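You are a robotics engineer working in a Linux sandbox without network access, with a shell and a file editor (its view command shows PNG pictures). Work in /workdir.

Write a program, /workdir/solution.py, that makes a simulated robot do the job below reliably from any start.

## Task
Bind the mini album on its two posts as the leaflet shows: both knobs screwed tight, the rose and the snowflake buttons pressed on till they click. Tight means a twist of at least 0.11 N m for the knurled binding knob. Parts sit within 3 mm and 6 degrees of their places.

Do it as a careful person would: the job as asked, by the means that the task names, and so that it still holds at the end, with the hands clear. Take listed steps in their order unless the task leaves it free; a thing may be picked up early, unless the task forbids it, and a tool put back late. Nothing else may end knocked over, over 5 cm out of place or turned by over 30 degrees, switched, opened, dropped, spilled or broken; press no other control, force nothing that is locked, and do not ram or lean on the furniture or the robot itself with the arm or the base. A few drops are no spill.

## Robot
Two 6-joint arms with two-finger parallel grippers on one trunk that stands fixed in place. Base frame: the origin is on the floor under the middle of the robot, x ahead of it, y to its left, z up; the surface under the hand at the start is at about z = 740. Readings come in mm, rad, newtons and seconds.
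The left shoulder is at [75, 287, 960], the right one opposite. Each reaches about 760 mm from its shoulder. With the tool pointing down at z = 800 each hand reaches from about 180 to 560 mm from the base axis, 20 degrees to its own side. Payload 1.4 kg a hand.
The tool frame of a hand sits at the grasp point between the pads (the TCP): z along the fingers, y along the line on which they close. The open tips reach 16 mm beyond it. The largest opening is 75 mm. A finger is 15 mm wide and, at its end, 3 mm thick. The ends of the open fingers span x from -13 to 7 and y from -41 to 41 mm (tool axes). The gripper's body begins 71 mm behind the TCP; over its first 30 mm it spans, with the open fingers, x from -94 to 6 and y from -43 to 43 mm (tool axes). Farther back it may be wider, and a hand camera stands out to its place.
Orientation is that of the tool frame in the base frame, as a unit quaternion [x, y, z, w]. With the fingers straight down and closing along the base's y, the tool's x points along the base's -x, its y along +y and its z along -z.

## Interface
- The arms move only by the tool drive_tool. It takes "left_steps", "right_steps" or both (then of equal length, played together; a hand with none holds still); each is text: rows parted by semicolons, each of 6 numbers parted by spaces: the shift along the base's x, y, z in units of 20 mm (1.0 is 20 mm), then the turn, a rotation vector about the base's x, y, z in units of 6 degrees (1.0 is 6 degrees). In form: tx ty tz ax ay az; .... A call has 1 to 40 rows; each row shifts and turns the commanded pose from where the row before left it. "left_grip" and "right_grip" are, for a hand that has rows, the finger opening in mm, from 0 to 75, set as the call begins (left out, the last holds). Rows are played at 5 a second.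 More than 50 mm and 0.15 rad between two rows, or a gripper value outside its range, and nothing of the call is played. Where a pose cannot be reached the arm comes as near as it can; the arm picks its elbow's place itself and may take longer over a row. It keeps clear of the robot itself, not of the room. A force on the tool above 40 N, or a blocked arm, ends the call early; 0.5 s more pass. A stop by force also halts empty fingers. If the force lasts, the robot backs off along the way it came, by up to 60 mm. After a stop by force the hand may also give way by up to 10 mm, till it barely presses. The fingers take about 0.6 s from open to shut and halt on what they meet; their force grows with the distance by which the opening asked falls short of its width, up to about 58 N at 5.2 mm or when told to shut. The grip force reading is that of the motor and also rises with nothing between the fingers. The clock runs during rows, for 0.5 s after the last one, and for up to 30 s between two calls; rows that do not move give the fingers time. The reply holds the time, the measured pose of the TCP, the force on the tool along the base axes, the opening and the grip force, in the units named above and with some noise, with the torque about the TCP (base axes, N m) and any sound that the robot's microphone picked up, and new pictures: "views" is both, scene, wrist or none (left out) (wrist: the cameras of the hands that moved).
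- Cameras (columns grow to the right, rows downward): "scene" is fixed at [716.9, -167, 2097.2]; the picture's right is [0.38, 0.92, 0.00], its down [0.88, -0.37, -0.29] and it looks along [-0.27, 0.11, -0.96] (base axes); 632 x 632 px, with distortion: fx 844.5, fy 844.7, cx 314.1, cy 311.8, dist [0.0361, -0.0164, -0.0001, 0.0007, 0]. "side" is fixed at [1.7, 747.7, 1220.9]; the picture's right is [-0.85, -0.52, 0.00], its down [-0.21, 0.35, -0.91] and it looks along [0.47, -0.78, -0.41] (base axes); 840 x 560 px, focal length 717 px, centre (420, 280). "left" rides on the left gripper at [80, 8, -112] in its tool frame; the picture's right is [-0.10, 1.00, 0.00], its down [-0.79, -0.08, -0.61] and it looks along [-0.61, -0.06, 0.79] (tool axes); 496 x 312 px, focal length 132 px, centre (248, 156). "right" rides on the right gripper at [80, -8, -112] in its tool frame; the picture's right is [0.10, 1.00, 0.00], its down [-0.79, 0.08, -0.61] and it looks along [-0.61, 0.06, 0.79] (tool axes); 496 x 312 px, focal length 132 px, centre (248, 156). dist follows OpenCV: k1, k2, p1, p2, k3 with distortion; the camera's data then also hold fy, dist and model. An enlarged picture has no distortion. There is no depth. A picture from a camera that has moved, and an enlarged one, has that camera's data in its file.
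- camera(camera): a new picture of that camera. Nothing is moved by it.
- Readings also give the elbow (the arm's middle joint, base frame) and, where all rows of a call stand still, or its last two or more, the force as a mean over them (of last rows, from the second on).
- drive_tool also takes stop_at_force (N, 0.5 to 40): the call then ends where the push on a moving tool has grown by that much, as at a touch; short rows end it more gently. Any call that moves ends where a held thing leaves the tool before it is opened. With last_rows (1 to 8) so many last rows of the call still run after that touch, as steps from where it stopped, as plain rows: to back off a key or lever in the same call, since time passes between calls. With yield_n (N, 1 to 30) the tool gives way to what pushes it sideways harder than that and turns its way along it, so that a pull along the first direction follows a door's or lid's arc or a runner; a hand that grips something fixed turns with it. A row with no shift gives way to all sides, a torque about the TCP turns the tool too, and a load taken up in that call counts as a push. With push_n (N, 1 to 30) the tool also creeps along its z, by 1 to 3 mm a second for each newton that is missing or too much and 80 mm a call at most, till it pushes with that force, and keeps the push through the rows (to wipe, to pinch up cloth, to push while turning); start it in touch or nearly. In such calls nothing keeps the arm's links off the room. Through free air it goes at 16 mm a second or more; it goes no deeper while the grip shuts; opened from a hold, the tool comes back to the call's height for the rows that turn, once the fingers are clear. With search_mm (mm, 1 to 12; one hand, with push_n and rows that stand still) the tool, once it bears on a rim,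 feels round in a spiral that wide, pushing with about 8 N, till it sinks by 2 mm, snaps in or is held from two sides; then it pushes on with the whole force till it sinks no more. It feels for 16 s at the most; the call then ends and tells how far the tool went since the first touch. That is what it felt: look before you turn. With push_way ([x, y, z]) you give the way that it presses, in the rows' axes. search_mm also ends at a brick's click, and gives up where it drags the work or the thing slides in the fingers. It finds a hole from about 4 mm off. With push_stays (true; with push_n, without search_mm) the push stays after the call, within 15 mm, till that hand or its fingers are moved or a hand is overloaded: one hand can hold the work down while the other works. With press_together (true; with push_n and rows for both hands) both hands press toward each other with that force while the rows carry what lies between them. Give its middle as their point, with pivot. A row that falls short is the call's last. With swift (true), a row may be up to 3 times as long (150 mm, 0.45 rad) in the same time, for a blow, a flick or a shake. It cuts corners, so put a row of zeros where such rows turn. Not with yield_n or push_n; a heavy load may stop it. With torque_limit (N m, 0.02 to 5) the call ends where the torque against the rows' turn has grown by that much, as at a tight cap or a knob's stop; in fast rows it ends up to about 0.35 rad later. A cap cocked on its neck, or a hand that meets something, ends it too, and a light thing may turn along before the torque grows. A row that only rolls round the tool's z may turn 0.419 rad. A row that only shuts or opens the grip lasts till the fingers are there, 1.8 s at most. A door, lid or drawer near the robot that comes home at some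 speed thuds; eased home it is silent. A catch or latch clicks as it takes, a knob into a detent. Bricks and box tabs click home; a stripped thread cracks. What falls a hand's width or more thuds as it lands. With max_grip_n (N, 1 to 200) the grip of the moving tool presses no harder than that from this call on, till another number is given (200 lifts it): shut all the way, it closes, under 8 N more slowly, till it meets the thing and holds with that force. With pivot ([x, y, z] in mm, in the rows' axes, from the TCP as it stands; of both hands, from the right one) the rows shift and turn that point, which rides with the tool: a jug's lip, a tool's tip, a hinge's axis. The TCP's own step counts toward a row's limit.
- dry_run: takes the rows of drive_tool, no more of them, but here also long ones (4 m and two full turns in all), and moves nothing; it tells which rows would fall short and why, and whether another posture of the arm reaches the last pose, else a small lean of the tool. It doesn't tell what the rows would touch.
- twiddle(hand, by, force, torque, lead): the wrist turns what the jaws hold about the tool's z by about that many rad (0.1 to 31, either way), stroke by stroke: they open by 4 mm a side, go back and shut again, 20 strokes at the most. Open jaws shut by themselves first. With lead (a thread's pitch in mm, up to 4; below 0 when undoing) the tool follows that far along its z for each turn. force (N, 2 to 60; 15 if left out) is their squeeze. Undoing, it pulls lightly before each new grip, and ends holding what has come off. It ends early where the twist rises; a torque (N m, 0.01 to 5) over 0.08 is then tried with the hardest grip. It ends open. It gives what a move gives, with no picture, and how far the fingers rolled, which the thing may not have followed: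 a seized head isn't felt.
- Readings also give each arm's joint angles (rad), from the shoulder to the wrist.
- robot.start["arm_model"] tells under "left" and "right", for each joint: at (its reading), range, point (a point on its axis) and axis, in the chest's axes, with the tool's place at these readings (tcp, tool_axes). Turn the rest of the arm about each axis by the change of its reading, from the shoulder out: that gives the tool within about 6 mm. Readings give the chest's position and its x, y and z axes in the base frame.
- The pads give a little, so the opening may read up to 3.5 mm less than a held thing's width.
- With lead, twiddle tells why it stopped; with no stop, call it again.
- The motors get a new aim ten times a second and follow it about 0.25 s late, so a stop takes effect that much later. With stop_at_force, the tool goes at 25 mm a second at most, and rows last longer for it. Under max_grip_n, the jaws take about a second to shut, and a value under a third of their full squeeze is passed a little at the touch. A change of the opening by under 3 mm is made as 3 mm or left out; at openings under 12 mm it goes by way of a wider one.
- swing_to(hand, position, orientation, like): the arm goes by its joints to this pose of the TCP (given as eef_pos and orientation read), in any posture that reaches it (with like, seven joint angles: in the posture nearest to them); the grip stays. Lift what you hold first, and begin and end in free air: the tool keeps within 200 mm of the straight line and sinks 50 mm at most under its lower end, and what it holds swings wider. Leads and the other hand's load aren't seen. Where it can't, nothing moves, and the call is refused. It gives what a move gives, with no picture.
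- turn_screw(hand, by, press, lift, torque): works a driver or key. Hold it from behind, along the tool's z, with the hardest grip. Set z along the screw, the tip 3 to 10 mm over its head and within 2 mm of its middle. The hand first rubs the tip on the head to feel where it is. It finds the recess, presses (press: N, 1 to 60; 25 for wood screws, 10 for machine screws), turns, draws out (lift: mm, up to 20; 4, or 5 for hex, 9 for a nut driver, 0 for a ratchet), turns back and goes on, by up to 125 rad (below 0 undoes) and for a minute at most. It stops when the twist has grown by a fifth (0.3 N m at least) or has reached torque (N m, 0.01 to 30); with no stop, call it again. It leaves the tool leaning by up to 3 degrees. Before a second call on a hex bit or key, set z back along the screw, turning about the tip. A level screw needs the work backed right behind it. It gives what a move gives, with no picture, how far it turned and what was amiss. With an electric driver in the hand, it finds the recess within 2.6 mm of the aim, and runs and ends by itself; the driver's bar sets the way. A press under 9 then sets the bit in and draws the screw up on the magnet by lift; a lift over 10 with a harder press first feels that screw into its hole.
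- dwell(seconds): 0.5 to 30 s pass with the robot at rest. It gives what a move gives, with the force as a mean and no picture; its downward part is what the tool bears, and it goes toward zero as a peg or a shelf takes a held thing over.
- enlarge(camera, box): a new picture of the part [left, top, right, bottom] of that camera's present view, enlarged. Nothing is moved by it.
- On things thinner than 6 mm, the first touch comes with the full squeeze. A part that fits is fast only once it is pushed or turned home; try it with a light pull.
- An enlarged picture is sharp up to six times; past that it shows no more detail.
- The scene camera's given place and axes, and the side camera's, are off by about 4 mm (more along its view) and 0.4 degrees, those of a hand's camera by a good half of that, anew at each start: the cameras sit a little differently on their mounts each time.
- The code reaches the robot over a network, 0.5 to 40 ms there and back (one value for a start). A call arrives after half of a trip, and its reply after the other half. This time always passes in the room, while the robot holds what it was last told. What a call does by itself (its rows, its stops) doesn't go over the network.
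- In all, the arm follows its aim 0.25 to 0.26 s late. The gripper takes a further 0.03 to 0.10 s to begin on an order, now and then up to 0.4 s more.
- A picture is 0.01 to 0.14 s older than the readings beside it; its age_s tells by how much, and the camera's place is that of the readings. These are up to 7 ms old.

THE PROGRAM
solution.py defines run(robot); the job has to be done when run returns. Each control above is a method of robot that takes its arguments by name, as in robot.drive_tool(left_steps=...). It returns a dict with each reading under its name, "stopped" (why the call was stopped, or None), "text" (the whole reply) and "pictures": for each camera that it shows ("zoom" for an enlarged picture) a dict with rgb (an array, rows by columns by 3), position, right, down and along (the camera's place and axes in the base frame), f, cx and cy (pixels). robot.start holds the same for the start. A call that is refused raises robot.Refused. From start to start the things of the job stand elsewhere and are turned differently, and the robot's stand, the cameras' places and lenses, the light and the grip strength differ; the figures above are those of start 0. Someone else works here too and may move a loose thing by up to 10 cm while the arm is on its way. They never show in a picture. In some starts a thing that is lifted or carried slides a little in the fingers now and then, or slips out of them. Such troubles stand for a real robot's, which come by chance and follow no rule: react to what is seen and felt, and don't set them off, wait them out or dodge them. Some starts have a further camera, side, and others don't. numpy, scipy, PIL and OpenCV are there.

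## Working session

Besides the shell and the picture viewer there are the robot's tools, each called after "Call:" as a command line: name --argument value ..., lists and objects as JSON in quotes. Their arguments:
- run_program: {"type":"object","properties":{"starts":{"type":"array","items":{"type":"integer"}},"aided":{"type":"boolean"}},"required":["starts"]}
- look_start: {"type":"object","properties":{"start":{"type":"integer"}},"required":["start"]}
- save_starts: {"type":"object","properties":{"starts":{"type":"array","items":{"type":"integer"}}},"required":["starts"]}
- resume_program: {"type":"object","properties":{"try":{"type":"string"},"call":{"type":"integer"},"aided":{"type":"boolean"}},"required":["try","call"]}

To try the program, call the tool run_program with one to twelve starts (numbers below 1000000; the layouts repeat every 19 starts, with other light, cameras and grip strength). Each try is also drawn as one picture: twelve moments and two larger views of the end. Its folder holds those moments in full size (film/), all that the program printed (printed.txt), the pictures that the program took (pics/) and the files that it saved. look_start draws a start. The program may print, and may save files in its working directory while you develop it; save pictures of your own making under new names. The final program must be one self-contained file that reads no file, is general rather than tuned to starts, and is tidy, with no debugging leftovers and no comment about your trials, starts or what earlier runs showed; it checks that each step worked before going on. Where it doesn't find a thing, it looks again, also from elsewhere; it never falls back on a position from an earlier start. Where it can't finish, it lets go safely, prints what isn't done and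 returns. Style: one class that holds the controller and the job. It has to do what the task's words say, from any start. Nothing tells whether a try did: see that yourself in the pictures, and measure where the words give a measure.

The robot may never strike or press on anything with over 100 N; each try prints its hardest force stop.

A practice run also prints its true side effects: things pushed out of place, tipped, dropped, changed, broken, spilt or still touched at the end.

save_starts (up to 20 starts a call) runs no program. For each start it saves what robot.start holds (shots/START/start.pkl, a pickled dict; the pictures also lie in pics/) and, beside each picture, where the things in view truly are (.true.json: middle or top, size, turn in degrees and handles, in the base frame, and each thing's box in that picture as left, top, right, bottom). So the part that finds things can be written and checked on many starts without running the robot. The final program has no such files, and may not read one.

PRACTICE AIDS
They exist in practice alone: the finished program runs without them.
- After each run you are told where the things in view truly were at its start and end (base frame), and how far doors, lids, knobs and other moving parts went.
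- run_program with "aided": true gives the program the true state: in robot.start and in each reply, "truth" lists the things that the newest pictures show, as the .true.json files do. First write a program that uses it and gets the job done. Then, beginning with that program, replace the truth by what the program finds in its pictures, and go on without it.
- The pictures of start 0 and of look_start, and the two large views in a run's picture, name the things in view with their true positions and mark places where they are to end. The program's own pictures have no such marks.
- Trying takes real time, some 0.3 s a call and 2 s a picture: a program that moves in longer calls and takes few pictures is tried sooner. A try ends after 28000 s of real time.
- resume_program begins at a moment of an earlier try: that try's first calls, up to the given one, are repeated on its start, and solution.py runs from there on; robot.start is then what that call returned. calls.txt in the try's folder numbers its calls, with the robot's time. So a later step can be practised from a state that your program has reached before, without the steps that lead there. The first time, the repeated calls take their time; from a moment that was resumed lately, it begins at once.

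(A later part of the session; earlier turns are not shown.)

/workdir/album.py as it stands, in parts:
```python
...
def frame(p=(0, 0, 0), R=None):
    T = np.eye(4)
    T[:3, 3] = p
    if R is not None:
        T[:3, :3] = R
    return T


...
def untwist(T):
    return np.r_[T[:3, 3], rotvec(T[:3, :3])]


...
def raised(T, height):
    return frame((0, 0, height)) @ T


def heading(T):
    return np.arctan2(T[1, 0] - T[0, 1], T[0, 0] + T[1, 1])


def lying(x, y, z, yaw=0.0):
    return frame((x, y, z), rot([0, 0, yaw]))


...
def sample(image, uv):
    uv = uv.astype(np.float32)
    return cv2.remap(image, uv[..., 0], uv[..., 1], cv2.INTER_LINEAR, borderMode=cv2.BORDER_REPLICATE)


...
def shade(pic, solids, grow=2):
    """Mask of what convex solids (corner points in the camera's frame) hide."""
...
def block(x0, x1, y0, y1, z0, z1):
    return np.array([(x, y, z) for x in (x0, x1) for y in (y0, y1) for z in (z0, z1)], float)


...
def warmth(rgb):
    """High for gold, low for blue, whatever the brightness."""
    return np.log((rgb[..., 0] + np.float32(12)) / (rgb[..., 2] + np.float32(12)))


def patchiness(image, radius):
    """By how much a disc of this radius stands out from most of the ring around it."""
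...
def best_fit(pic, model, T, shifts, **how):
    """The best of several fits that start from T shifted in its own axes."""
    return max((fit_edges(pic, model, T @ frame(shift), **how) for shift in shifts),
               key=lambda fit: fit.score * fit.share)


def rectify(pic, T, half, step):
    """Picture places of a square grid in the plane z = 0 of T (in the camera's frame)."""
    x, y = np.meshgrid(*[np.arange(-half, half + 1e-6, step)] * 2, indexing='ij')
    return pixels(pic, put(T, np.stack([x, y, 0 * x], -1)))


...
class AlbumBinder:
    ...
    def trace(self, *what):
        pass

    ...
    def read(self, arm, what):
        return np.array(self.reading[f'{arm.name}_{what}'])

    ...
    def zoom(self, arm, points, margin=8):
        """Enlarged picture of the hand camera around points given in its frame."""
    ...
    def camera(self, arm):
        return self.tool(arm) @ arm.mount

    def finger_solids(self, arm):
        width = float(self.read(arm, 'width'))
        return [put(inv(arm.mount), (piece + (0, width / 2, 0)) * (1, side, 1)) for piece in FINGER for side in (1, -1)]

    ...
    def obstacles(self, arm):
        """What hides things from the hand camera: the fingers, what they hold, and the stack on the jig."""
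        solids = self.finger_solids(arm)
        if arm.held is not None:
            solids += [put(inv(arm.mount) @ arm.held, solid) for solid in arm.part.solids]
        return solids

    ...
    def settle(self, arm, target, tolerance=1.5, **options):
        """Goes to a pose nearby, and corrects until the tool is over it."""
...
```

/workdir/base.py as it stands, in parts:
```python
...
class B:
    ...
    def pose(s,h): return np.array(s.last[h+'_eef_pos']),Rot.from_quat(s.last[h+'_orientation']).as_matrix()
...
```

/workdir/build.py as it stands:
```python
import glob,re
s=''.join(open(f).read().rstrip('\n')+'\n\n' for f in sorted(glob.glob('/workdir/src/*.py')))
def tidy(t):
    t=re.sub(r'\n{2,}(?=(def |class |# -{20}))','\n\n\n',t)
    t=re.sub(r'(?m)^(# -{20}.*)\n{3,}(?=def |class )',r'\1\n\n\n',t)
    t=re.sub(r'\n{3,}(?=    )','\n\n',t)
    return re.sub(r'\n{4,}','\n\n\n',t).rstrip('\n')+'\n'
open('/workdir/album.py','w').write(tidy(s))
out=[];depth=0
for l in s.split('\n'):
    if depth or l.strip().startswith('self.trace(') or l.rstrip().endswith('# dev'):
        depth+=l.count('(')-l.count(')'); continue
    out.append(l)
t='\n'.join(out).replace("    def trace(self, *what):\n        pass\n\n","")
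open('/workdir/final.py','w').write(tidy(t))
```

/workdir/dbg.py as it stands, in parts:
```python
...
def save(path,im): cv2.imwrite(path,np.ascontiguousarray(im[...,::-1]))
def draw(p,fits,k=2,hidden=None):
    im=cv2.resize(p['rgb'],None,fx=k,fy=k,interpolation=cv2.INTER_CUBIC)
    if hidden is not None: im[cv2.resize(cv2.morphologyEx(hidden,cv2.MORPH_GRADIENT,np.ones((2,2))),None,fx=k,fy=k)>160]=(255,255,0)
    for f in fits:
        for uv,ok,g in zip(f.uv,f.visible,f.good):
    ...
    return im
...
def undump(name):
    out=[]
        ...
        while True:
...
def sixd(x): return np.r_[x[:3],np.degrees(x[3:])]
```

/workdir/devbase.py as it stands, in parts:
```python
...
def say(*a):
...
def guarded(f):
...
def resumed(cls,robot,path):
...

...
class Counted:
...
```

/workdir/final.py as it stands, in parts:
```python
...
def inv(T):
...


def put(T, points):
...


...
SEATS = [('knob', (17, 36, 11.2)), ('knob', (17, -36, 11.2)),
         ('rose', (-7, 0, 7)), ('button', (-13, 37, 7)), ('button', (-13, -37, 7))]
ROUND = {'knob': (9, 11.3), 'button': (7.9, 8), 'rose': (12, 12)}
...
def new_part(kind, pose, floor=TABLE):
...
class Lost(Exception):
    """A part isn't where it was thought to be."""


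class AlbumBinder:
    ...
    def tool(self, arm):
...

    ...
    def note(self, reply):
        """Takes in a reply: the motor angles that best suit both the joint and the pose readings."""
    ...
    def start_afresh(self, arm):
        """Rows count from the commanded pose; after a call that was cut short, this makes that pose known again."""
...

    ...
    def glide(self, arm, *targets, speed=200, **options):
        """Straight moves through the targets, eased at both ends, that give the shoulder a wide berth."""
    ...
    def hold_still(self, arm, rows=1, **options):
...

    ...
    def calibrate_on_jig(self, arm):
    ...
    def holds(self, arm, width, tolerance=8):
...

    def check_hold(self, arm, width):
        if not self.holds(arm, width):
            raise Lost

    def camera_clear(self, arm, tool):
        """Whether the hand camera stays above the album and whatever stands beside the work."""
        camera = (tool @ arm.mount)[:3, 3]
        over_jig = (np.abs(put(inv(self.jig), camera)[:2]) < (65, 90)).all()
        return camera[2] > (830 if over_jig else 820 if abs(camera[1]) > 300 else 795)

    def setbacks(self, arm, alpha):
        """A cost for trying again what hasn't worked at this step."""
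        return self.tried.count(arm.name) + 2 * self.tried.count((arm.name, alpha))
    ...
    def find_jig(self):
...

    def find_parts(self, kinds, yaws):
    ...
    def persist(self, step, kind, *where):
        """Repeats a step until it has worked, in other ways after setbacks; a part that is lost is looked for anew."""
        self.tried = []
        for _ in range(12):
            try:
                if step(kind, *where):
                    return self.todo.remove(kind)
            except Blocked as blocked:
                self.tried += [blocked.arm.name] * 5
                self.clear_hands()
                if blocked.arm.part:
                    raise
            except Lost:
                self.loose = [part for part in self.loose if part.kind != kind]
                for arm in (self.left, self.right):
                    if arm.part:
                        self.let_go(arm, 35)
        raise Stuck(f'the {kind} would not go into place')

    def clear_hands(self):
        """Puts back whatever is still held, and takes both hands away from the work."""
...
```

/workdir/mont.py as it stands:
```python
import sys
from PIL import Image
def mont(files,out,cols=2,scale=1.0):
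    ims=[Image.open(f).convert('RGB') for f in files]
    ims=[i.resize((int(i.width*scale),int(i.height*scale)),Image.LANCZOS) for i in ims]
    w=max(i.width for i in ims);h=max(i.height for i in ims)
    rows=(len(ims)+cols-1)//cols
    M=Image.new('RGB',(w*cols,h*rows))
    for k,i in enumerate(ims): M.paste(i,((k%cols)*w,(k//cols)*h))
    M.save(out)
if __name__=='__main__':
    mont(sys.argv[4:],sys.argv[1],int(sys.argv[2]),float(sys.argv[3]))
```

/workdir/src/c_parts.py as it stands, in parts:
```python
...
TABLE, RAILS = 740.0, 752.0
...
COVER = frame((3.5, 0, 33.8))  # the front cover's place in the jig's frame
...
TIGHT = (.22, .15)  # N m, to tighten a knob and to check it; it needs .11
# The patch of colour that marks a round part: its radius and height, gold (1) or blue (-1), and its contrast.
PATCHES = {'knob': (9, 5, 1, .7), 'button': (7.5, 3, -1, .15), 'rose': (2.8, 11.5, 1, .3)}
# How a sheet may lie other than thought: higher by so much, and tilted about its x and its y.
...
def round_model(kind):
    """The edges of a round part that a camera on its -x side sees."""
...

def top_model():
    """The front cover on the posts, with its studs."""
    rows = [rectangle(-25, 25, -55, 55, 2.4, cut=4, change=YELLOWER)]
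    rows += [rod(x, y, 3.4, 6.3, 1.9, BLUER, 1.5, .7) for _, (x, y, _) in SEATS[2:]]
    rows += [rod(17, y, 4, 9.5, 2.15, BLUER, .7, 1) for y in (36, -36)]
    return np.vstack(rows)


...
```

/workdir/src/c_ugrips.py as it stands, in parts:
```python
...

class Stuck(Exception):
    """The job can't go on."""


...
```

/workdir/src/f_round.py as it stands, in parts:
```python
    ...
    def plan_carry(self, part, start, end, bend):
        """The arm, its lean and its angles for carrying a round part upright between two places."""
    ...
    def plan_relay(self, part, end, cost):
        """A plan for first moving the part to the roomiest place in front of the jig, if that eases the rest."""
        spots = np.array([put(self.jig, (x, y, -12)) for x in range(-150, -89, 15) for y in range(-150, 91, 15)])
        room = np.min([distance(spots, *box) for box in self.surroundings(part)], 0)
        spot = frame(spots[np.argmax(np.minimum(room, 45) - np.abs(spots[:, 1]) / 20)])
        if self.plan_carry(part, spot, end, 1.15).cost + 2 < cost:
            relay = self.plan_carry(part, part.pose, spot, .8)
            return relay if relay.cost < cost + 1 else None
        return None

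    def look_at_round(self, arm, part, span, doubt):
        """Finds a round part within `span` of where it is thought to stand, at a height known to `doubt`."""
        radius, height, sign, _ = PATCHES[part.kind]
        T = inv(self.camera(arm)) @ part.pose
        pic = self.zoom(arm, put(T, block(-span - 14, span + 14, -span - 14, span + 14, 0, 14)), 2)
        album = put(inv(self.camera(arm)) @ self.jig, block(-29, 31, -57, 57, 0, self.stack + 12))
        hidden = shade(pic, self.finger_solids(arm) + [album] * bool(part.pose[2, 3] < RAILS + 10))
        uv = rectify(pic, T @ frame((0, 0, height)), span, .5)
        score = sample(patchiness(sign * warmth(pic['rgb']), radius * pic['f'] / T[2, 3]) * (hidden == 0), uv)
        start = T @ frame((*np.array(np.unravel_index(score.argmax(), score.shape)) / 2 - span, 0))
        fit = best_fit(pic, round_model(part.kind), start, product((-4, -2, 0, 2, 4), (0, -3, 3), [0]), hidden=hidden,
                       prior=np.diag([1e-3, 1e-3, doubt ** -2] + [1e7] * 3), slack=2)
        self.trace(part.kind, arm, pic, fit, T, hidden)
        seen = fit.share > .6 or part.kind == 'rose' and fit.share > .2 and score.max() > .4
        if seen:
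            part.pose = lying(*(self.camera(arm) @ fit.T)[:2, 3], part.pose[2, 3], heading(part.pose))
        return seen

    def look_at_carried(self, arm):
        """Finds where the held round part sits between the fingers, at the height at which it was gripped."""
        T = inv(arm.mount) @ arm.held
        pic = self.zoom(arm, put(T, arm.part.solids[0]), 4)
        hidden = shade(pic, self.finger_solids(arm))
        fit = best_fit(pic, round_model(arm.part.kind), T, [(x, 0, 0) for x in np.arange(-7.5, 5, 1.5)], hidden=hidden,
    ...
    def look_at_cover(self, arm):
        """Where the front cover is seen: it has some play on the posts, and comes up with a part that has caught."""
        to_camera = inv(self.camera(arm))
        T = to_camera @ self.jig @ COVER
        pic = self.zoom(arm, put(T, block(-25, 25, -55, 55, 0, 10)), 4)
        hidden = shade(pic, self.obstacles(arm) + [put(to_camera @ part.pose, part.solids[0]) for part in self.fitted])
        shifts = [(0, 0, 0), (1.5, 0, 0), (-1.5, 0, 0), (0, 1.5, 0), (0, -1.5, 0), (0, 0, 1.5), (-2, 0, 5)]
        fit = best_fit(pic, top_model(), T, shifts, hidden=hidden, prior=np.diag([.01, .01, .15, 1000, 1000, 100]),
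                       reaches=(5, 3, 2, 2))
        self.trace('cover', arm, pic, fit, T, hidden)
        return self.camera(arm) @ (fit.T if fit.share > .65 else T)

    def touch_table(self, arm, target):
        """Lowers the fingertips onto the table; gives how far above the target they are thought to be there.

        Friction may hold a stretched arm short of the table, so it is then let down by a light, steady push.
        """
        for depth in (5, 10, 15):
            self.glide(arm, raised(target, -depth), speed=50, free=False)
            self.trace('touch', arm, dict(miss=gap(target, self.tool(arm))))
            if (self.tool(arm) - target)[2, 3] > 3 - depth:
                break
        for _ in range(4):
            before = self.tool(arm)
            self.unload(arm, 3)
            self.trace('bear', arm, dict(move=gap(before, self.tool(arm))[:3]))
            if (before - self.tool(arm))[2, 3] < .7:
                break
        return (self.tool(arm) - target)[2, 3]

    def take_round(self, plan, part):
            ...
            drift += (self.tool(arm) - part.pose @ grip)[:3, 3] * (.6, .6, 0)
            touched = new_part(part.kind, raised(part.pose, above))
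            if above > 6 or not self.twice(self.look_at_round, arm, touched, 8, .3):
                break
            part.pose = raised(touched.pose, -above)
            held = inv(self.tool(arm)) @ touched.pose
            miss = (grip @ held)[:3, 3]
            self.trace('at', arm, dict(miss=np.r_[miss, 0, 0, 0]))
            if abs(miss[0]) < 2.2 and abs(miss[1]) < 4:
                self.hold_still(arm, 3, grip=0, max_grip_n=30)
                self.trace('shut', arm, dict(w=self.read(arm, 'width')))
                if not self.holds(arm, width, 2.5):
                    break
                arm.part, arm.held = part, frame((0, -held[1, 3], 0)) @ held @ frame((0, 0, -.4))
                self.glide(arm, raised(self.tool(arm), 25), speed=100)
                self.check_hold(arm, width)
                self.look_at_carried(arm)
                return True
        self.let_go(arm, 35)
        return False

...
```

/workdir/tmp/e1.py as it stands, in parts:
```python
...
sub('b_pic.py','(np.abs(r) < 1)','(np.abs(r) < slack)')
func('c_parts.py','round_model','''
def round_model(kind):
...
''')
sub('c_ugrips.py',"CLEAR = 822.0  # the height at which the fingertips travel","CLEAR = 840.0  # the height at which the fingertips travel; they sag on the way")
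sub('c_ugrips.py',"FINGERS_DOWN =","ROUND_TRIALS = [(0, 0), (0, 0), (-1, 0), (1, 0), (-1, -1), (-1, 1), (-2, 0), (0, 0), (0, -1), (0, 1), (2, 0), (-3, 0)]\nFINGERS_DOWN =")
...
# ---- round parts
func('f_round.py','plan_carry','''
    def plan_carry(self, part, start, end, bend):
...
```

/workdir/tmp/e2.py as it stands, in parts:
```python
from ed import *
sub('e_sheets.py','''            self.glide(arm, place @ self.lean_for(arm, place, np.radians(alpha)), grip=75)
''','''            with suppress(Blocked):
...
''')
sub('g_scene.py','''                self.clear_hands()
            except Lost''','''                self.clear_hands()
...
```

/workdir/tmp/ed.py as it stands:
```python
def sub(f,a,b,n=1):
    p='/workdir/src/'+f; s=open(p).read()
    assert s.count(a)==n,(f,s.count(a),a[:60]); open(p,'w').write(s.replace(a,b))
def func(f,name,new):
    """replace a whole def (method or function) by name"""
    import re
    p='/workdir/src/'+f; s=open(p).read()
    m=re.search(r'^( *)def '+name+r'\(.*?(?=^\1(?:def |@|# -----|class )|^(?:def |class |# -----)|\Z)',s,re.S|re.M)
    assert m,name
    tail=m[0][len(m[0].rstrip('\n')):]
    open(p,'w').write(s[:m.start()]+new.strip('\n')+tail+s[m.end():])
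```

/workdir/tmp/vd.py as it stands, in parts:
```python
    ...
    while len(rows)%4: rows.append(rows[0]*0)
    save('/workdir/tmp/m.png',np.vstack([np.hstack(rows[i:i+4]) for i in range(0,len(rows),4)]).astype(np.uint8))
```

```bash
cd /workdir && python - <<'E'
import sys; sys.path.insert(0,'/workdir/tmp')
from ed import *
f='f_round.py'
sub(f,"frame((0, -held[1, 3], 0)) @ held @ frame((0, 0, -.4))","frame((0, -held[1, 3], 0)) @ held")
sub(f,"""        for _ in range(4):
            self.settle(arm, frame((0, 0, 7) - drift)""","""        for beyond in (2.2, 2.6, 3, 3.4):
            self.settle(arm, frame((0, 0, 7) - drift)""")
sub(f,"if abs(miss[0]) < 2.2 and abs(miss[1]) < 4:","if -2.2 < miss[0] < beyond and abs(miss[1]) < 4:")
sub('c_ugrips.py',"class Stuck(Exception):",'''def on_album(part):
    return part.pose[2, 3] > RAILS + 20


class Stuck(Exception):''')
func(f,'look_at_round','''
    def look_at_round(self, arm, part, span, doubt):
        """Finds a round part within `span` of where it is thought to stand, at a height known to `doubt`."""
        to_camera = inv(self.camera(arm))
        T = to_camera @ part.pose
        pic = self.zoom(arm, put(T, block(-span - 14, span + 14, -span - 14, span + 14, 0, 14)), 2)
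        if on_album(part):  # there its colour doesn't stand out, and it may lean on a stud
            hidden = shade(pic, self.finger_solids(arm) + self.fitted_solids(arm))
            start, patch, upright = T, 0, 30
            shifts = product(*[np.linspace(-span, span, span * 2 // 3 + 1)] * 2, [0])
        else:
            album = put(to_camera @ self.jig, block(-29, 31, -57, 57, 0, self.stack + 12))
            hidden = shade(pic, self.finger_solids(arm) + [album])
            patch, start = find_patch(pic, part.kind, T, span, hidden)
            upright, shifts = 1e7, product((-4, -2, 0, 2, 4), (0, -3, 3), [0])
        fit = best_fit(pic, round_model(part.kind), start, shifts, hidden=hidden,
                       prior=np.diag([1e-3, 1e-3, doubt ** -2, upright, upright, 1e7]), slack=2)
        self.trace(part.kind, arm, pic, fit, T, hidden)
        seen = fit.share > .6 or part.kind == 'rose' and fit.share > .2 and patch > .4
        if seen:
            part.pose = lying(*(self.camera(arm) @ fit.T)[:2, 3], part.pose[2, 3], heading(part.pose))
        return seen
''')
sub('c_parts.py',"def top_model():",'''def find_patch(pic, kind, T, span, hidden):
    """The contrast and the place, near T in the camera's frame, of the patch of colour that marks a round part."""
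    radius, height, sign = PATCHES[kind]
    uv = rectify(pic, T @ frame((0, 0, height)), span, .5)
    score = sample(patchiness(sign * warmth(pic['rgb']), radius * pic['f'] / T[2, 3]) * (hidden == 0), uv)
    return score.max(), T @ frame((*np.array(np.unravel_index(score.argmax(), score.shape)) / 2 - span, 0))


def top_model():''')
sub('c_parts.py',"""its radius and height, gold (1) or blue (-1), and its contrast.
PATCHES = {'knob': (9, 5, 1, .7), 'button': (7.5, 3, -1, .15), 'rose': (2.8, 11.5, 1, .3)}""","""its radius and height, and whether it is gold (1) or blue (-1).
PATCHES = {'knob': (9, 5, 1), 'button': (7.5, 3, -1), 'rose': (2.8, 11.5, 1)}""")
sub(f,"""        to_camera = inv(self.camera(arm))
        T = to_camera @ self.jig @ COVER
""","""        T = inv(self.camera(arm)) @ self.jig @ COVER
""")
sub(f,"""self.obstacles(arm) + [put(to_camera @ part.pose, part.solids[0]) for part in self.fitted])""","""self.obstacles(arm) + self.fitted_solids(arm))""")
sub(f,"""    def look_at_round(""",'''    def fitted_solids(self, arm):
        return [put(inv(self.camera(arm)) @ part.pose, part.solids[0]) for part in self.fitted]

    def look_at_round(''')
sub(f,"relay = self.plan_carry(part, part.pose, spot, .8)","relay = self.plan_carry(part, raised(part.pose, 8 * on_album(part)), spot, .8)")
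E
grep -n "PATCHES" src/*.py; sed -n '/def seat_tip/,$p' src/f_round.py
```

```text
src/c_parts.py:18:PATCHES = {'knob': (9, 5, 1), 'button': (7.5, 3, -1), 'rose': (2.8, 11.5, 1)}
src/c_parts.py:87:    radius, height, sign = PATCHES[kind]
    def seat_tip(self, plan, seat):
        return lying(*put(self.look_at_cover(plan.arm), seat), heading(plan.end))

    def has_caught(self, arm, tip, before):
        """Whether the album has come up with the held part; if so, it is set down again."""
        caught = (tip - before)[2, 3] > 2.5
        if caught:
            self.trace('caught', arm, dict(lift=(tip - before)[:3, 3]))
            self.glide(arm, raised(before, -5) @ inv(arm.held), speed=40, free=False)
        return caught

    def put_on(self, plan, seat, snaps):
        """Sets the held part onto its post or stud, and gives the pose of that tip; None if it won't go on."""
        arm, width = plan.arm, 2 * ROUND[plan.arm.part.kind][0]
        tips = [lying(*put(self.jig @ COVER, seat), heading(plan.end))]
        self.travel(arm, raised(tips[0], 28) @ inv(arm.held))
        self.check_hold(arm, width)
        if not self.twice(self.look_at_jig, arm):
            self.look_at_jig(arm, lost=True)
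        self.settle(arm, raised(tips[0], 20) @ inv(arm.held), 4)
        for shift in ROUND_TRIALS:
            self.glide(arm, raised(tips[-1], 7) @ inv(arm.held), speed=60)
            self.check_hold(arm, width)
            self.look_at_carried(arm)
            tips.append(self.seat_tip(plan, seat))
            if self.has_caught(arm, tips[-1], tips[1]):
                return tips[1]
            goal = tips[-1] @ frame(np.multiply((*shift, 0), .7))
            if self.aim(arm, arm.held, goal, tolerance=.45) > 4:
                break
            z = self.dip(arm, arm.held, goal, 7)
            self.trace('dip', arm, dict(miss=self.miss, at=(self.tool(arm) @ arm.held - goal)[:2, 3], z=z))
            if (z < -2 or self.snaps > snaps) and self.holds(arm, width):
                return tips[-1]
            # The part has come down on the tip: that tells its height, and with it its place along the line of sight.
            arm.held = arm.held @ frame((0, 0, .9 * (np.clip(z, -.9, .1) - min(z, 4))))
        self.glide(arm, raised(self.tool(arm), 25), speed=60, free=False)
        return None

    def sweep(self, arm, axis, hand, end, step, press=0.0, **options):
        """Turns the hand about an upright axis to the angle `end`, pressing down on the way."""
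        start = heading(inv(axis) @ self.tool(arm) @ inv(hand))
        count = int(abs(end - start) / step) + 3
        poses = [raised(axis, -press * (t < 1)) @ turn(z=start + (end - start) * t * (.6 + .4 * t * (3 - 2 * t))) @ hand
                 for t in np.arange(1, count + 1) / count]
        stopped = self.follow(arm, poses, wait=True, free=not press, **options)
        return stopped, heading(inv(axis) @ self.tool(arm) @ inv(hand)) - start

    def stroke_ends(self, arm, axis, hand):
        """How far the hand can turn about the axis, clockwise and back."""
        ends = []
        for sign in (-1, 1):
            angles = sign * np.radians([60, 50, 40, 30, 20])
            ends.append(next((a for a in angles if self.elbow(arm, axis @ turn(z=a) @ hand) > .85), angles[-1]))
        return ends

    def regain_knob(self, arm, axis, hand, turns):
        """After a stroke that has missed the knob, makes sure that it is on its post and comes down around it again."""
        self.hold_still(arm, 2, grip=36)
        self.glide(arm, raised(self.tool(arm), 20), speed=60, free=False)
        self.start_afresh(arm)
        self.settle(arm, raised(axis, 22) @ hand, 2)
        knob = new_part('knob', raised(axis, 1.2 - PITCH * min(turns, 6)))
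        if not self.twice(self.look_at_round, arm, knob, 6, 1.5):
            self.glide(arm, raised(self.tool(arm), 20))
            raise Lost
        self.glide(arm, axis @ hand, speed=60, free=False)

    def screw_tight(self, plan, tip):
        """Turns the knob down stroke by stroke until the torque stops it, and tries that once more with less."""
        arm, hand, axis = plan.arm, round_grip(plan.arm.side, plan.alpha), raised(tip, -4.5)
        end, start = self.stroke_ends(arm, axis, hand)
        turns, stops, misses = -self.sweep(arm, axis, hand, end, .125, 4)[1] / (2 * np.pi), 0, 0
        self.unload(arm)
        arm.part = arm.held = None
        while turns < 12 and stops < 2 and misses < 4:
            lower = raised(axis, -.25 * min(turns, 6))
            self.sweep(arm, lower, hand, start, .25, grip=32, swift=True)
            force = dict(max_grip_n=20)
            if turns > 5.2:
                force = dict(max_grip_n=200, torque_limit=TIGHT[bool(stops or misses)])
            stopped, angle = self.sweep(arm, lower, hand, end, .125, 3, grip=0, **force)
            self.trace('stroke', arm, dict(turns=turns, angle=np.degrees(angle), w=self.read(arm, 'width'), stop=bool(stopped),
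                                           at=(self.tool(arm) @ inv(hand) - axis)[:3, 3]))
            if self.holds(arm, 2 * ROUND['knob'][0], 3):
                stops = stops + 1 if 'torque' in str(stopped) else 0
                turns -= angle / (2 * np.pi)
            else:
                misses += 1
                self.regain_knob(arm, axis, hand, turns)
        self.let_go(arm, 40)
        if not stops:
            raise Stuck('a knob does not get tight')

    def press_home(self, plan, seat, tip, snaps):
        """Presses the held part straight down, harder and harder, until a snap beyond so many is heard."""
        arm = plan.arm
        commands = self.pressing(arm, arm.held[:3, 3], range(23))
        for force in (7, 12, 17, 22):
            stopped = self.send(arm, commands[[force - 3, force - 1, force, force, force]])
            self.trace('press', arm, dict(f=force, F=self.read(arm, 'force'), snaps=self.snaps - snaps,
                                          at=(self.tool(arm) @ arm.held - tip)[:3, 3]))
            if stopped or self.snaps > snaps and force > 7:
                break
        self.send(arm, commands[[force // 2, 0, 0]])
        if self.snaps == snaps:
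            self.glide(arm, raised(tip, 7) @ inv(arm.held), speed=60, free=False)
            if not self.has_caught(arm, self.seat_tip(plan, seat), tip):
                self.glide(arm, raised(self.tool(arm), 20), speed=60)
                return False
        self.let_go(arm, 40)
        return True

    def fit_round(self, kind, seat):
        """One attempt at fitting a knob, the rose or a button to its seat."""
        end = self.jig @ COVER @ frame(seat) @ frame((0, 0, 4))
        plan, part = min(((self.plan_carry(part, part.pose, end, 1.15), part) for part in self.located(kind)),
                         key=lambda choice: choice[0].cost)
        relay = plan.cost > 2 and self.plan_relay(part, end, plan.cost)
        plan = relay or plan
        if plan.cost == np.inf:
            raise Stuck(f'the {kind} is out of reach')
        arm = plan.arm
        self.trace('plan', arm, dict(leans=np.degrees([plan.alpha, plan.psi]), cost=plan.cost, relay=bool(relay)))
        self.tried += [arm.name, (arm.name, plan.alpha)]
        self.make_way(arm, part.pose)
        if not self.take_round(plan, part):
            return False
        snaps = self.snaps
        tip = None if relay else self.put_on(plan, seat, snaps)
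        if tip is not None and kind == 'knob':
            self.screw_tight(plan, tip)
        elif tip is None or not self.press_home(plan, seat, tip, snaps):
            self.check_hold(arm, 2 * ROUND[kind][0])
            self.set_down(arm, new_part(kind, plan.end) if relay else part)
            return False
        part.pose = self.jig @ COVER @ frame((*seat[:2], 2.4))
        self.loose = [other for other in self.loose if other is not part]
        self.fitted.append(part)
        return True
```

```bash
cd /workdir && python - <<'E'
import sys; sys.path.insert(0,'/workdir/tmp')
from ed import *
sub('c_ugrips.py','''"""A part isn't where it was thought to be."""''','''"""A part isn't where it was thought to be; an argument is a guess at where it is."""''')
func('e_sheets.py','check_hold','''
    def check_hold(self, arm, width):
        if not self.holds(arm, width):
            raise self.loss(arm, arm.part.kind)

    def loss(self, arm, kind):
        """The loss of a part from the hand. A round one may lie on the album, where no survey would find it."""
        x, y, _ = put(inv(self.jig @ COVER) @ self.tool(arm), (0, 0, 12))
        if kind in ROUND and abs(x) < 35 and abs(y) < 65:
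            return Lost(new_part(kind, self.jig @ COVER @ frame((x, y, 2.4))))
        return Lost()
''')
sub('f_round.py',"""            self.glide(arm, raised(self.tool(arm), 20))
            raise Lost
""","""            self.glide(arm, raised(self.tool(arm), 20))
            raise self.loss(arm, 'knob')
""")
sub('g_scene.py',"""            except Lost:
""","""            except Lost as lost:
""")
sub('g_scene.py',"""self.loose = [part for part in self.loose if part.kind != kind]""","""self.loose = [part for part in self.loose if part.kind != kind] + list(lost.args)""")
E
python build.py; awk 'length>120{print FILENAME":"FNR": "length": "$0}' final.py
cat > tmp/t_drop.py <<'E'
import sys; sys.path.insert(0,'/workdir')
from devbase import *
cv2.setNumThreads(1)
class X(Full):
    drops=[]
    def seat_tip(s,plan,seat):
        tip=super().seat_tip(plan,seat)
        if s.drops:
            d=s.drops.pop(0); arm=plan.arm; say('DROP at',d)
            s.settle(arm,frame(d)@tip@inv(arm.held),1.5)
            s.hold_still(arm,2,grip=35); s.glide(arm,raised(s.tool(arm),15)); s.hold_still(arm,3,grip=0)
            s.check_hold(arm,16)
        return tip
    def go(s):
        s.note(s.robot.dwell(seconds=.5))
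        for a in (s.left,s.right): s.start_afresh(a)
        s.find_jig(); s.stack=36.0
        s.todo=['button']
        s.fitted=[new_part(k,s.jig@COVER@frame((*p[:2],2.4))) for k,p in SEATS[:4]]
        for arm in (s.right,s.left): s.calibrate_on_jig(arm)
        s.find_parts(['button'],[0])
        s.loose=[new_part('button',s.jig@COVER@frame((*SEATS[4][1][:2],2.4)))]
        s.drops=[(4,0,2),(0,12,4),(8,-8,10),(0,0,20)]
        s.persist(s.fit_round,*SEATS[4]); s.clear_hands()
def run(robot): guarded(X(Counted(robot)).go)
E
cp tmp/t_drop.py solution.py; cat tmp/t_nudge.py | head -20
```

```text
import sys; sys.path.insert(0,'/workdir')
from devbase import *
cv2.setNumThreads(1)
def run(robot):
    s=resumed(Full,Counted(robot),'/workdir/runs/037_start86/state03.pkl')
    def go():
        s.note(robot.start); a=s.right
        for arm in (s.left,s.right): s.start_afresh(arm)
        a.grip=0
        place=s.jig@frame((20,0,70)); s.travel(a,place@s.lean_for(a,place,.35),grip=30); s.look_at_jig(a)
        say('result',s.press_down(a,4))
        s.travel(a,place@s.lean_for(a,place,.35),grip=30); s.look_at_jig(a)
    guarded(go)
```

Call:
save_starts --starts '[209]'

```text
shots/209: start.pkl, pics/000_scene.true.json, pics/000_right.true.json, pics/000_left.true.json, pics/000_side.true.json
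```

```bash
cd /workdir && sed -i 's/^def run(robot): .*/def run(robot):\n    c=Counted(robot); c.start=pickle.load(open("\/workdir\/shots\/209\/start.pkl","rb")); guarded(X(c).go)/' tmp/t_drop.py && cp tmp/t_drop.py solution.py && tail -3 solution.py; ls shots/209
```

```text
        s.persist(s.fit_round,*SEATS[4]); s.clear_hands()
def run(robot):
    c=Counted(robot); c.start=pickle.load(open("/workdir/shots/209/start.pkl","rb")); guarded(X(c).go)
pics
start.pkl
```

Call:
resume_program --try "040_start209" --call 1031

```text
start 209: the program ran to its end; ended at 2171 s after 259 calls; force stops 0; side effects: none; picture: runs/044_start209/film.png
truly, at the start (base frame, mm): purple album page middle [407.0, 263.0, 755.0], turned -84.0 degrees; spacer strip middle [403.0, -206.0, 754.0], turned -110.0 degrees; teal album page middle [500.0, 128.0, 755.0], turned -89.0 degrees; spacer strip middle [446.0, -223.0, 754.0], turned -113.0 degrees; white album page middle [328.0, 116.0, 755.0], turned -85.0 degrees; spacer strip middle [489.0, -240.0, 754.0], turned -111.0 degrees; red album page middle [493.0, 270.0, 755.0], turned -87.0 degrees; spacer strip middle [532.0, -256.0, 754.0], turned -109.0 degrees; green album page middle [322.0, 256.0, 755.0], turned -83.0 degrees; spacer strip middle [574.0, -273.0, 754.0], turned -112.0 degrees; album front cover middle [417.0, 122.0, 756.0], turned -88.0 degrees; knurled binding knob middle [327.0, -149.0, 747.0], turned -83.0 degrees; knurled binding knob middle [343.0, -311.0, 747.0], turned -51.0 degrees; paper rose middle [405.0, -123.0, 747.0], turned -93.0 degrees; snowflake button middle [616.0, -42.0, 744.0], turned -57.0 degrees; snowflake button middle [399.0, -69.0, 744.0], turned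 -17.0 degrees
truly, at the end (base frame, mm): purple album page middle [486.0, -56.0, 758.0], turned -90.0 degrees; spacer strip middle [506.0, -55.0, 784.0], turned -90.0 degrees; teal album page middle [486.0, -56.0, 764.0], turned -90.0 degrees; spacer strip middle [507.0, -56.0, 778.0], turned -90.0 degrees; white album page middle [486.0, -56.0, 771.0], turned -90.0 degrees; spacer strip middle [506.0, -55.0, 772.0], turned -90.0 degrees; red album page middle [486.0, -56.0, 777.0], turned -90.0 degrees; spacer strip middle [506.0, -55.0, 766.0], turned -90.0 degrees; green album page middle [486.0, -55.0, 783.0], turned -90.0 degrees; spacer strip middle [507.0, -56.0, 759.0], turned -90.0 degrees; album front cover middle [490.0, -55.0, 790.0], turned -90.0 degrees; knurled binding knob middle [507.0, -19.0, 796.0], turned -114.0 degrees; knurled binding knob middle [507.0, -91.0, 796.0], turned -73.0 degrees; paper rose middle [483.0, -55.0, 796.0], turned -91.0 degrees; snowflake button middle [484.0, -91.0, 796.0], turned -71.0 degrees; snowflake button middle [477.0, -18.0, 793.0], turned -18.0 degrees
```

```bash
cd /workdir; ls -la --time-style=full-iso runs/044_start209 | head -20 | cut -c30-; cut -c1-200 runs/044_start209/log.txt | sed 's/  */ /g' | head -70; ls runs | tail -3
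```

```text
 4096 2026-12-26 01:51:11.797073542 +0000 .
 4096 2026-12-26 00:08:13.892860624 +0000 ..
29161 1970-01-01 00:00:00.000000000 +0000 calls.txt
53571 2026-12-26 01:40:54.749052276 +0000 d001_view.jpg
56430 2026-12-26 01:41:21.765558420 +0000 d002_view.jpg
53496 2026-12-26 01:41:48.895337439 +0000 d003_view.jpg
48244 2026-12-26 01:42:11.956770633 +0000 d004_view.jpg
56133 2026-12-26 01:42:34.801055724 +0000 d005_view.jpg
16722 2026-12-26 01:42:54.867058394 +0000 d006_view.jpg
26786 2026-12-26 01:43:13.564149838 +0000 d007_view.jpg
33548 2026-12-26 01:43:24.181147915 +0000 d008_fingers.jpg
51876 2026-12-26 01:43:26.437457761 +0000 d009_jig.jpg
48672 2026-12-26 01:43:31.812279663 +0000 d010_jig.jpg
42566 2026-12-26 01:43:36.699391298 +0000 d011_jig.jpg
39973 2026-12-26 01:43:41.123026573 +0000 d012_jig.jpg
52089 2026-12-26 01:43:45.642306693 +0000 d013_jig.jpg
36407 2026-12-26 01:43:54.910482692 +0000 d014_fingers.jpg
47686 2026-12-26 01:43:57.030163810 +0000 d015_jig.jpg
55985 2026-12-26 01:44:01.438313924 +0000 d016_jig.jpg
[8] fingers right 0.99 80 [ 0.9 -0.79 -2.85 -0. -0. 0. ]
[9] jig right 0.90 71 [-18.59 -12.52 -2.86 -0.94 2.88 0.49]
[10] jig right 1.00 66 [-0.72 -1.71 -0.9 -0.53 0.96 0.04]
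[11] jig right 1.00 72 [-1.17 -0.41 0.13 0.02 0. 0.1 ]
[12] jig right 0.97 66 [ 0.27 0.49 0.58 -0.37 0.95 0.1 ]
[13] jig right 0.93 62 [-0.64 -0.21 -0.1 -0.34 -0.15 -0.15]
[14] fingers left 0.99 78 [-3.72 0.62 0.91 -0.01 0. 0. ]
[15] jig left 0.96 71 [-15.57 -6.33 -2.09 1.09 2.29 -6.58]
[16] jig left 0.96 71 [-0.05 -0.16 -0.88 0.32 1.05 -0.45]
[17] jig left 1.00 72 [ 0.35 -1.03 -0.82 -0.29 -0.04 -0.06]
[18] jig left 1.00 76 [-0.17 0.16 2.09 0.59 0.42 0.04]
[19] jig left 0.97 65 [1.15 0.85 0.72 0.38 0.35 0.09]
SURVEY jig [502. -46. 752. 0. 0. 0.]
===== button t=2085 wall=5900 cpu=50 calls=176 01:46
 plan leans=[ 20. -30.] cost=1.16 relay=1
[27] button right 0.73 20 [22.92 19.27 0.02 -1.32 -1.35 -0. ]
[28] button right 0.57 14 [-0.99 -0.65 -0.06 3.82 -2.92 -0. ]
[29] button right 0.59 14 [-1.34 -0.7 0.31 3.98 -2.26 -0. ]
 lost t=2106.9
SURVEY jig [502. -46. 752. 0. 0. 0.]
Traceback (most recent call last):
 File "/workdir/devbase.py", line 26, in guarded
 try: f()
 ~^^
 File "solution.py", line 24, in go
 s.persist(s.fit_round,*SEATS[4]); s.clear_hands()
 ~~~~~~~~~^^^^^^^^^^^^^^^^^^^^^^^
 File "/workdir/devbase.py", line 49, in persist
 keep_state(s,'state%02d.pkl'%(16-len(s.todo))); super().persist(step,kind,*w)
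 ~~~~~~~~~~~~~~~^^^^^^^^^^^^^^
 File "/workdir/album.py", line 1668, in persist
 if step(kind, *where):
 ~~~~^^^^^^^^^^^^^^
 File "/workdir/album.py", line 1544, in fit_round
 plan, part = min(((self.plan_carry(part, part.pose, end, 1.15), part) for part in self.located(kind)),
 ~~~~~~~~~~~~^^^^^^
 File "/workdir/album.py", line 1658, in located
 raise Stuck(f'no {kind} is to be seen')
album.Stuck: no button is to be seen

042_start209
042_start210
044_start209
```

```bash
cd /workdir; cd runs/044_start209; python /workdir/mont.py /workdir/tmp/m.png 3 0.55 d027_button.jpg d028_button.jpg; cat /workdir/dbg.py; uptime
```

```text
import numpy as np, cv2, pickle, os
np.set_printoptions(precision=2,suppress=True,linewidth=190)
def save(path,im): cv2.imwrite(path,np.ascontiguousarray(im[...,::-1]))
def draw(p,fits,k=2,hidden=None):
    im=cv2.resize(p['rgb'],None,fx=k,fy=k,interpolation=cv2.INTER_CUBIC)
    if hidden is not None: im[cv2.resize(cv2.morphologyEx(hidden,cv2.MORPH_GRADIENT,np.ones((2,2))),None,fx=k,fy=k)>160]=(255,255,0)
    for f in fits:
        for uv,ok,g in zip(f.uv,f.visible,f.good):
            if ok: cv2.circle(im,tuple(np.rint(((uv+.5)*k-.5)*8).astype(int).tolist()),6,(0,255,0) if g else (255,0,0),-1,cv2.LINE_AA,3)
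    return im
def dump(name,obj):
    with open(name,'ab') as f: pickle.dump(obj,f)
def undump(name):
    out=[]
    with open(name,'rb') as f:
        while True:
            try: out.append(pickle.load(f))
            except EOFError: return out
def sixd(x): return np.r_[x[:3],np.degrees(x[3:])]
 01:52:14 up 17:51,  0 users,  load average: 0.54, 0.30, 0.15
```

View /workdir/tmp/m.png

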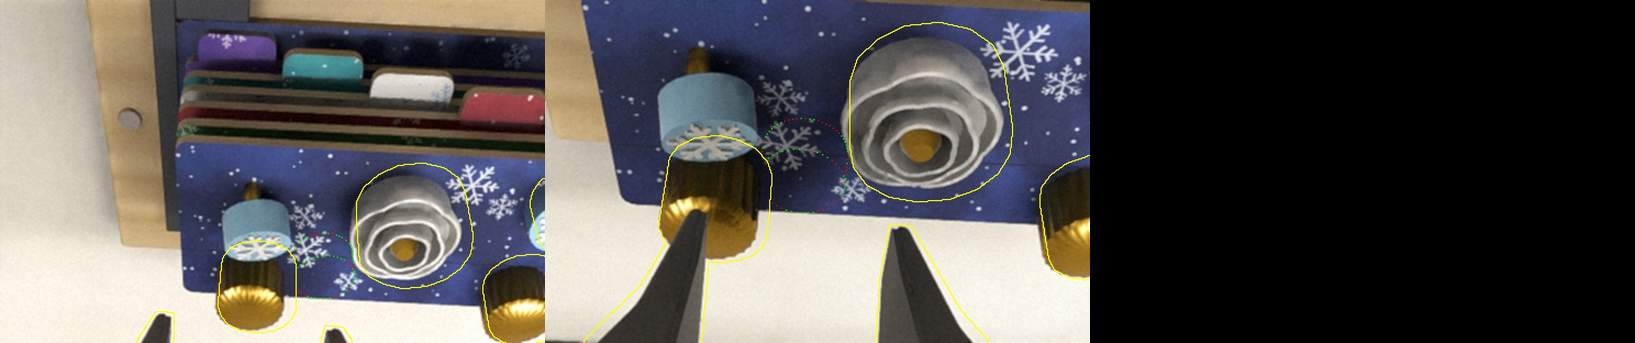

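```bash
cd /workdir && python - <<'E'
import sys; sys.path.insert(0,'/workdir/tmp')
from ed import *
func('c_parts.py','find_patch','''
def find_patch(pic, part, T, span, hidden):
    """The contrast and the place, near T in the camera's frame, of the patch of colour that marks a round part."""
    radius, height, sign = PATCHES[part.kind]
    image = sign * warmth(pic['rgb'])
    if on_album(part) and part.kind != 'knob':  # on the dark cover it is told by its brightness
        radius, height, image = ROUND[part.kind][0], 5, np.log(pic['rgb'][..., 1] + np.float32(12))
    uv = rectify(pic, T @ frame((0, 0, height)), span, .5)
    score = sample(patchiness(image, radius * pic['f'] / T[2, 3]) * (hidden == 0), uv)
    return score.max(), T @ frame((*np.array(np.unravel_index(score.argmax(), score.shape)) / 2 - span, 0))
''')
E
python build.py
cat > tmp/oa.py <<'E'
import sys; sys.path.insert(0,'/workdir')
from album import *; from dbg import *
L=[r for r in undump('runs/044_start209/log.pkl') if r['tag']=='button']
ims=[]
for r in L[:2]:
    pic=dict(r['pic'],rgb=cv2.imdecode(r['pic']['rgb'],1)); hidden=cv2.imdecode(r['hidden'],0); T=r['T']
    part=new_part('button',frame((0,0,790)))
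    sc,start=find_patch(pic,part,T,22,hidden)
    print('patch',sc,(inv(T)@start)[:3,3])
    for doubt,up in ((1.5,1e7),(1.5,30),(3,10),(.3,10)):
        fit=best_fit(pic,round_model('button'),start,product((-4,-2,0,2,4),(0,-3,3),[0]),hidden=hidden,prior=np.diag([1e-3,1e-3,doubt**-2,up,up,1e7]),slack=2)
        print(doubt,up,fit.share,fit.score,sixd(untwist(inv(T)@fit.T)))
        ims.append(draw(pic,[fit],1.0,hidden))
save('tmp/m.png',np.vstack([np.hstack(ims[:4]),np.hstack(ims[4:])]))
E
python tmp/oa.py
```

```text
patch 0.6067275 [10.5 -0.5  0. ]
1.5 10000000.0 0.7317073170731707 13.873143892467944 [ 7.11 -0.22  0.04  0.   -0.    0.  ]
1.5 30 0.7283950617283951 16.38098000038448 [ 7.5  -0.54  0.25 -3.69 -3.21 -0.01]
3 10 0.9861111111111112 36.60812754275987 [ 6.93 -0.33  4.77 -9.74 19.38  0.25]
0.3 10 0.8918918918918919 26.508961342883318 [10.1   0.3   0.76 -7.97 21.43  0.09]
patch 0.85422856 [-11.5 -18.5   0. ]
1.5 10000000.0 0.6049382716049383 8.506694104641152 [-15.34 -18.5   -0.18  -0.     0.    -0.  ]
1.5 30 0.6707317073170732 12.780507591126527 [-15.2  -18.77   0.28  -4.56  -6.69  -0.07]
3 10 0.9466666666666667 38.02351850861957 [-16.46 -18.61   4.62  -9.64  19.14   0.12]
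0.3 10 0.6533333333333333 22.53700813330185 [-12.63 -19.23   0.86  -9.35  16.55  -0.02]
```

View /workdir/tmp/m.png

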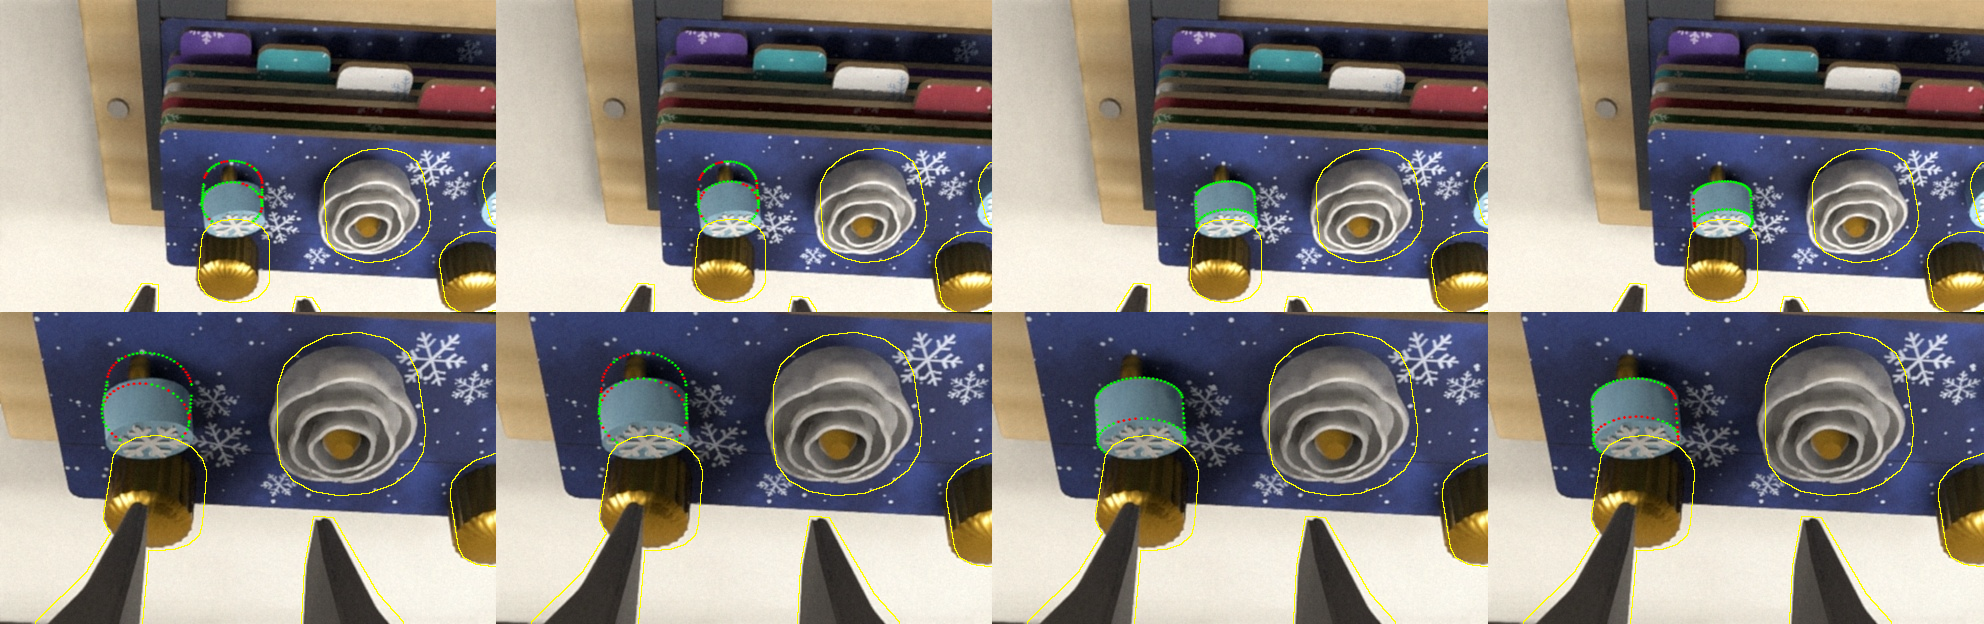

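```bash
cd /workdir && python - <<'E'
import sys; sys.path.insert(0,'/workdir/tmp')
from ed import *
func('f_round.py','look_at_round','''
    def look_at_round(self, arm, part, span, doubt):
        """Finds a round part within `span` of where it is thought to stand, at a height known to `doubt`."""
        to_camera = inv(self.camera(arm))
        T = to_camera @ part.pose
        pic = self.zoom(arm, put(T, block(-span - 14, span + 14, -span - 14, span + 14, 0, 14)), 2)
        if on_album(part):  # there it may lean on a stud
            solids, firmness = self.fitted_solids(arm), (.1, 10, 10)
        else:
            solids = [put(to_camera @ self.jig, block(-29, 31, -57, 57, 0, self.stack + 12))]
            firmness = (doubt ** -2, 1e7, 1e7)
        hidden = shade(pic, self.finger_solids(arm) + solids)
        contrast, start = find_patch(pic, part, T, span, hidden)
        fit = best_fit(pic, round_model(part.kind), start, product((-4, -2, 0, 2, 4), (0, -3, 3), [0]), hidden=hidden,
                       prior=np.diag([1e-3, 1e-3, *firmness, 1e7]), slack=2)
        self.trace(part.kind, arm, pic, fit, T, hidden)
        seen = fit.share > .6 or part.kind == 'rose' and fit.share > .2 and contrast > .4
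        seen = seen and (contrast > .35 or not on_album(part))
        if seen:
            part.pose = lying(*put(self.camera(arm) @ fit.T, (0, 0, 3))[:2], part.pose[2, 3], heading(part.pose))
        return seen
''')
E
python build.py; awk 'length>120{print FILENAME":"FNR": "length": "$0}' final.py
cat > tmp/t_drop.py <<'E'
import sys; sys.path.insert(0,'/workdir')
from devbase import *
import album
cv2.setNumThreads(1)
fp=album.find_patch
def fp2(*a):
    r=fp(*a); say('   contrast %.2f'%r[0]); return r
album.find_patch=fp2
class X(Full):
    drops=[]
    def note(s,reply):
        if time.time()-s.t1>840: raise RuntimeError('cap')
        return super().note(reply)
    def seat_tip(s,plan,seat):
        tip=super().seat_tip(plan,seat)
        if s.drops:
            d=s.drops.pop(0); arm=plan.arm; say('DROP at',d)
            s.settle(arm,frame(d)@tip@inv(arm.held),1.5)
            s.hold_still(arm,2,grip=35); s.glide(arm,raised(s.tool(arm),15)); s.hold_still(arm,3,grip=0)
            s.check_hold(arm,16)
        return tip
    def go(s):
        s.t1=X.t0=time.time()
        s.note(s.robot.dwell(seconds=.5))
        for a in (s.left,s.right): s.start_afresh(a); a.grip=float(s.read(a,'width'))
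        s.drops=[(2,13,4),(0,0,20)]
        s.persist(s.fit_round,*SEATS[4]); s.clear_hands()
def run(robot):
    guarded(resumed(X,Counted(robot),'/workdir/runs/044_start209/state15.pkl').go)
E
cp tmp/t_drop.py solution.py
```

```text
(no output)
```

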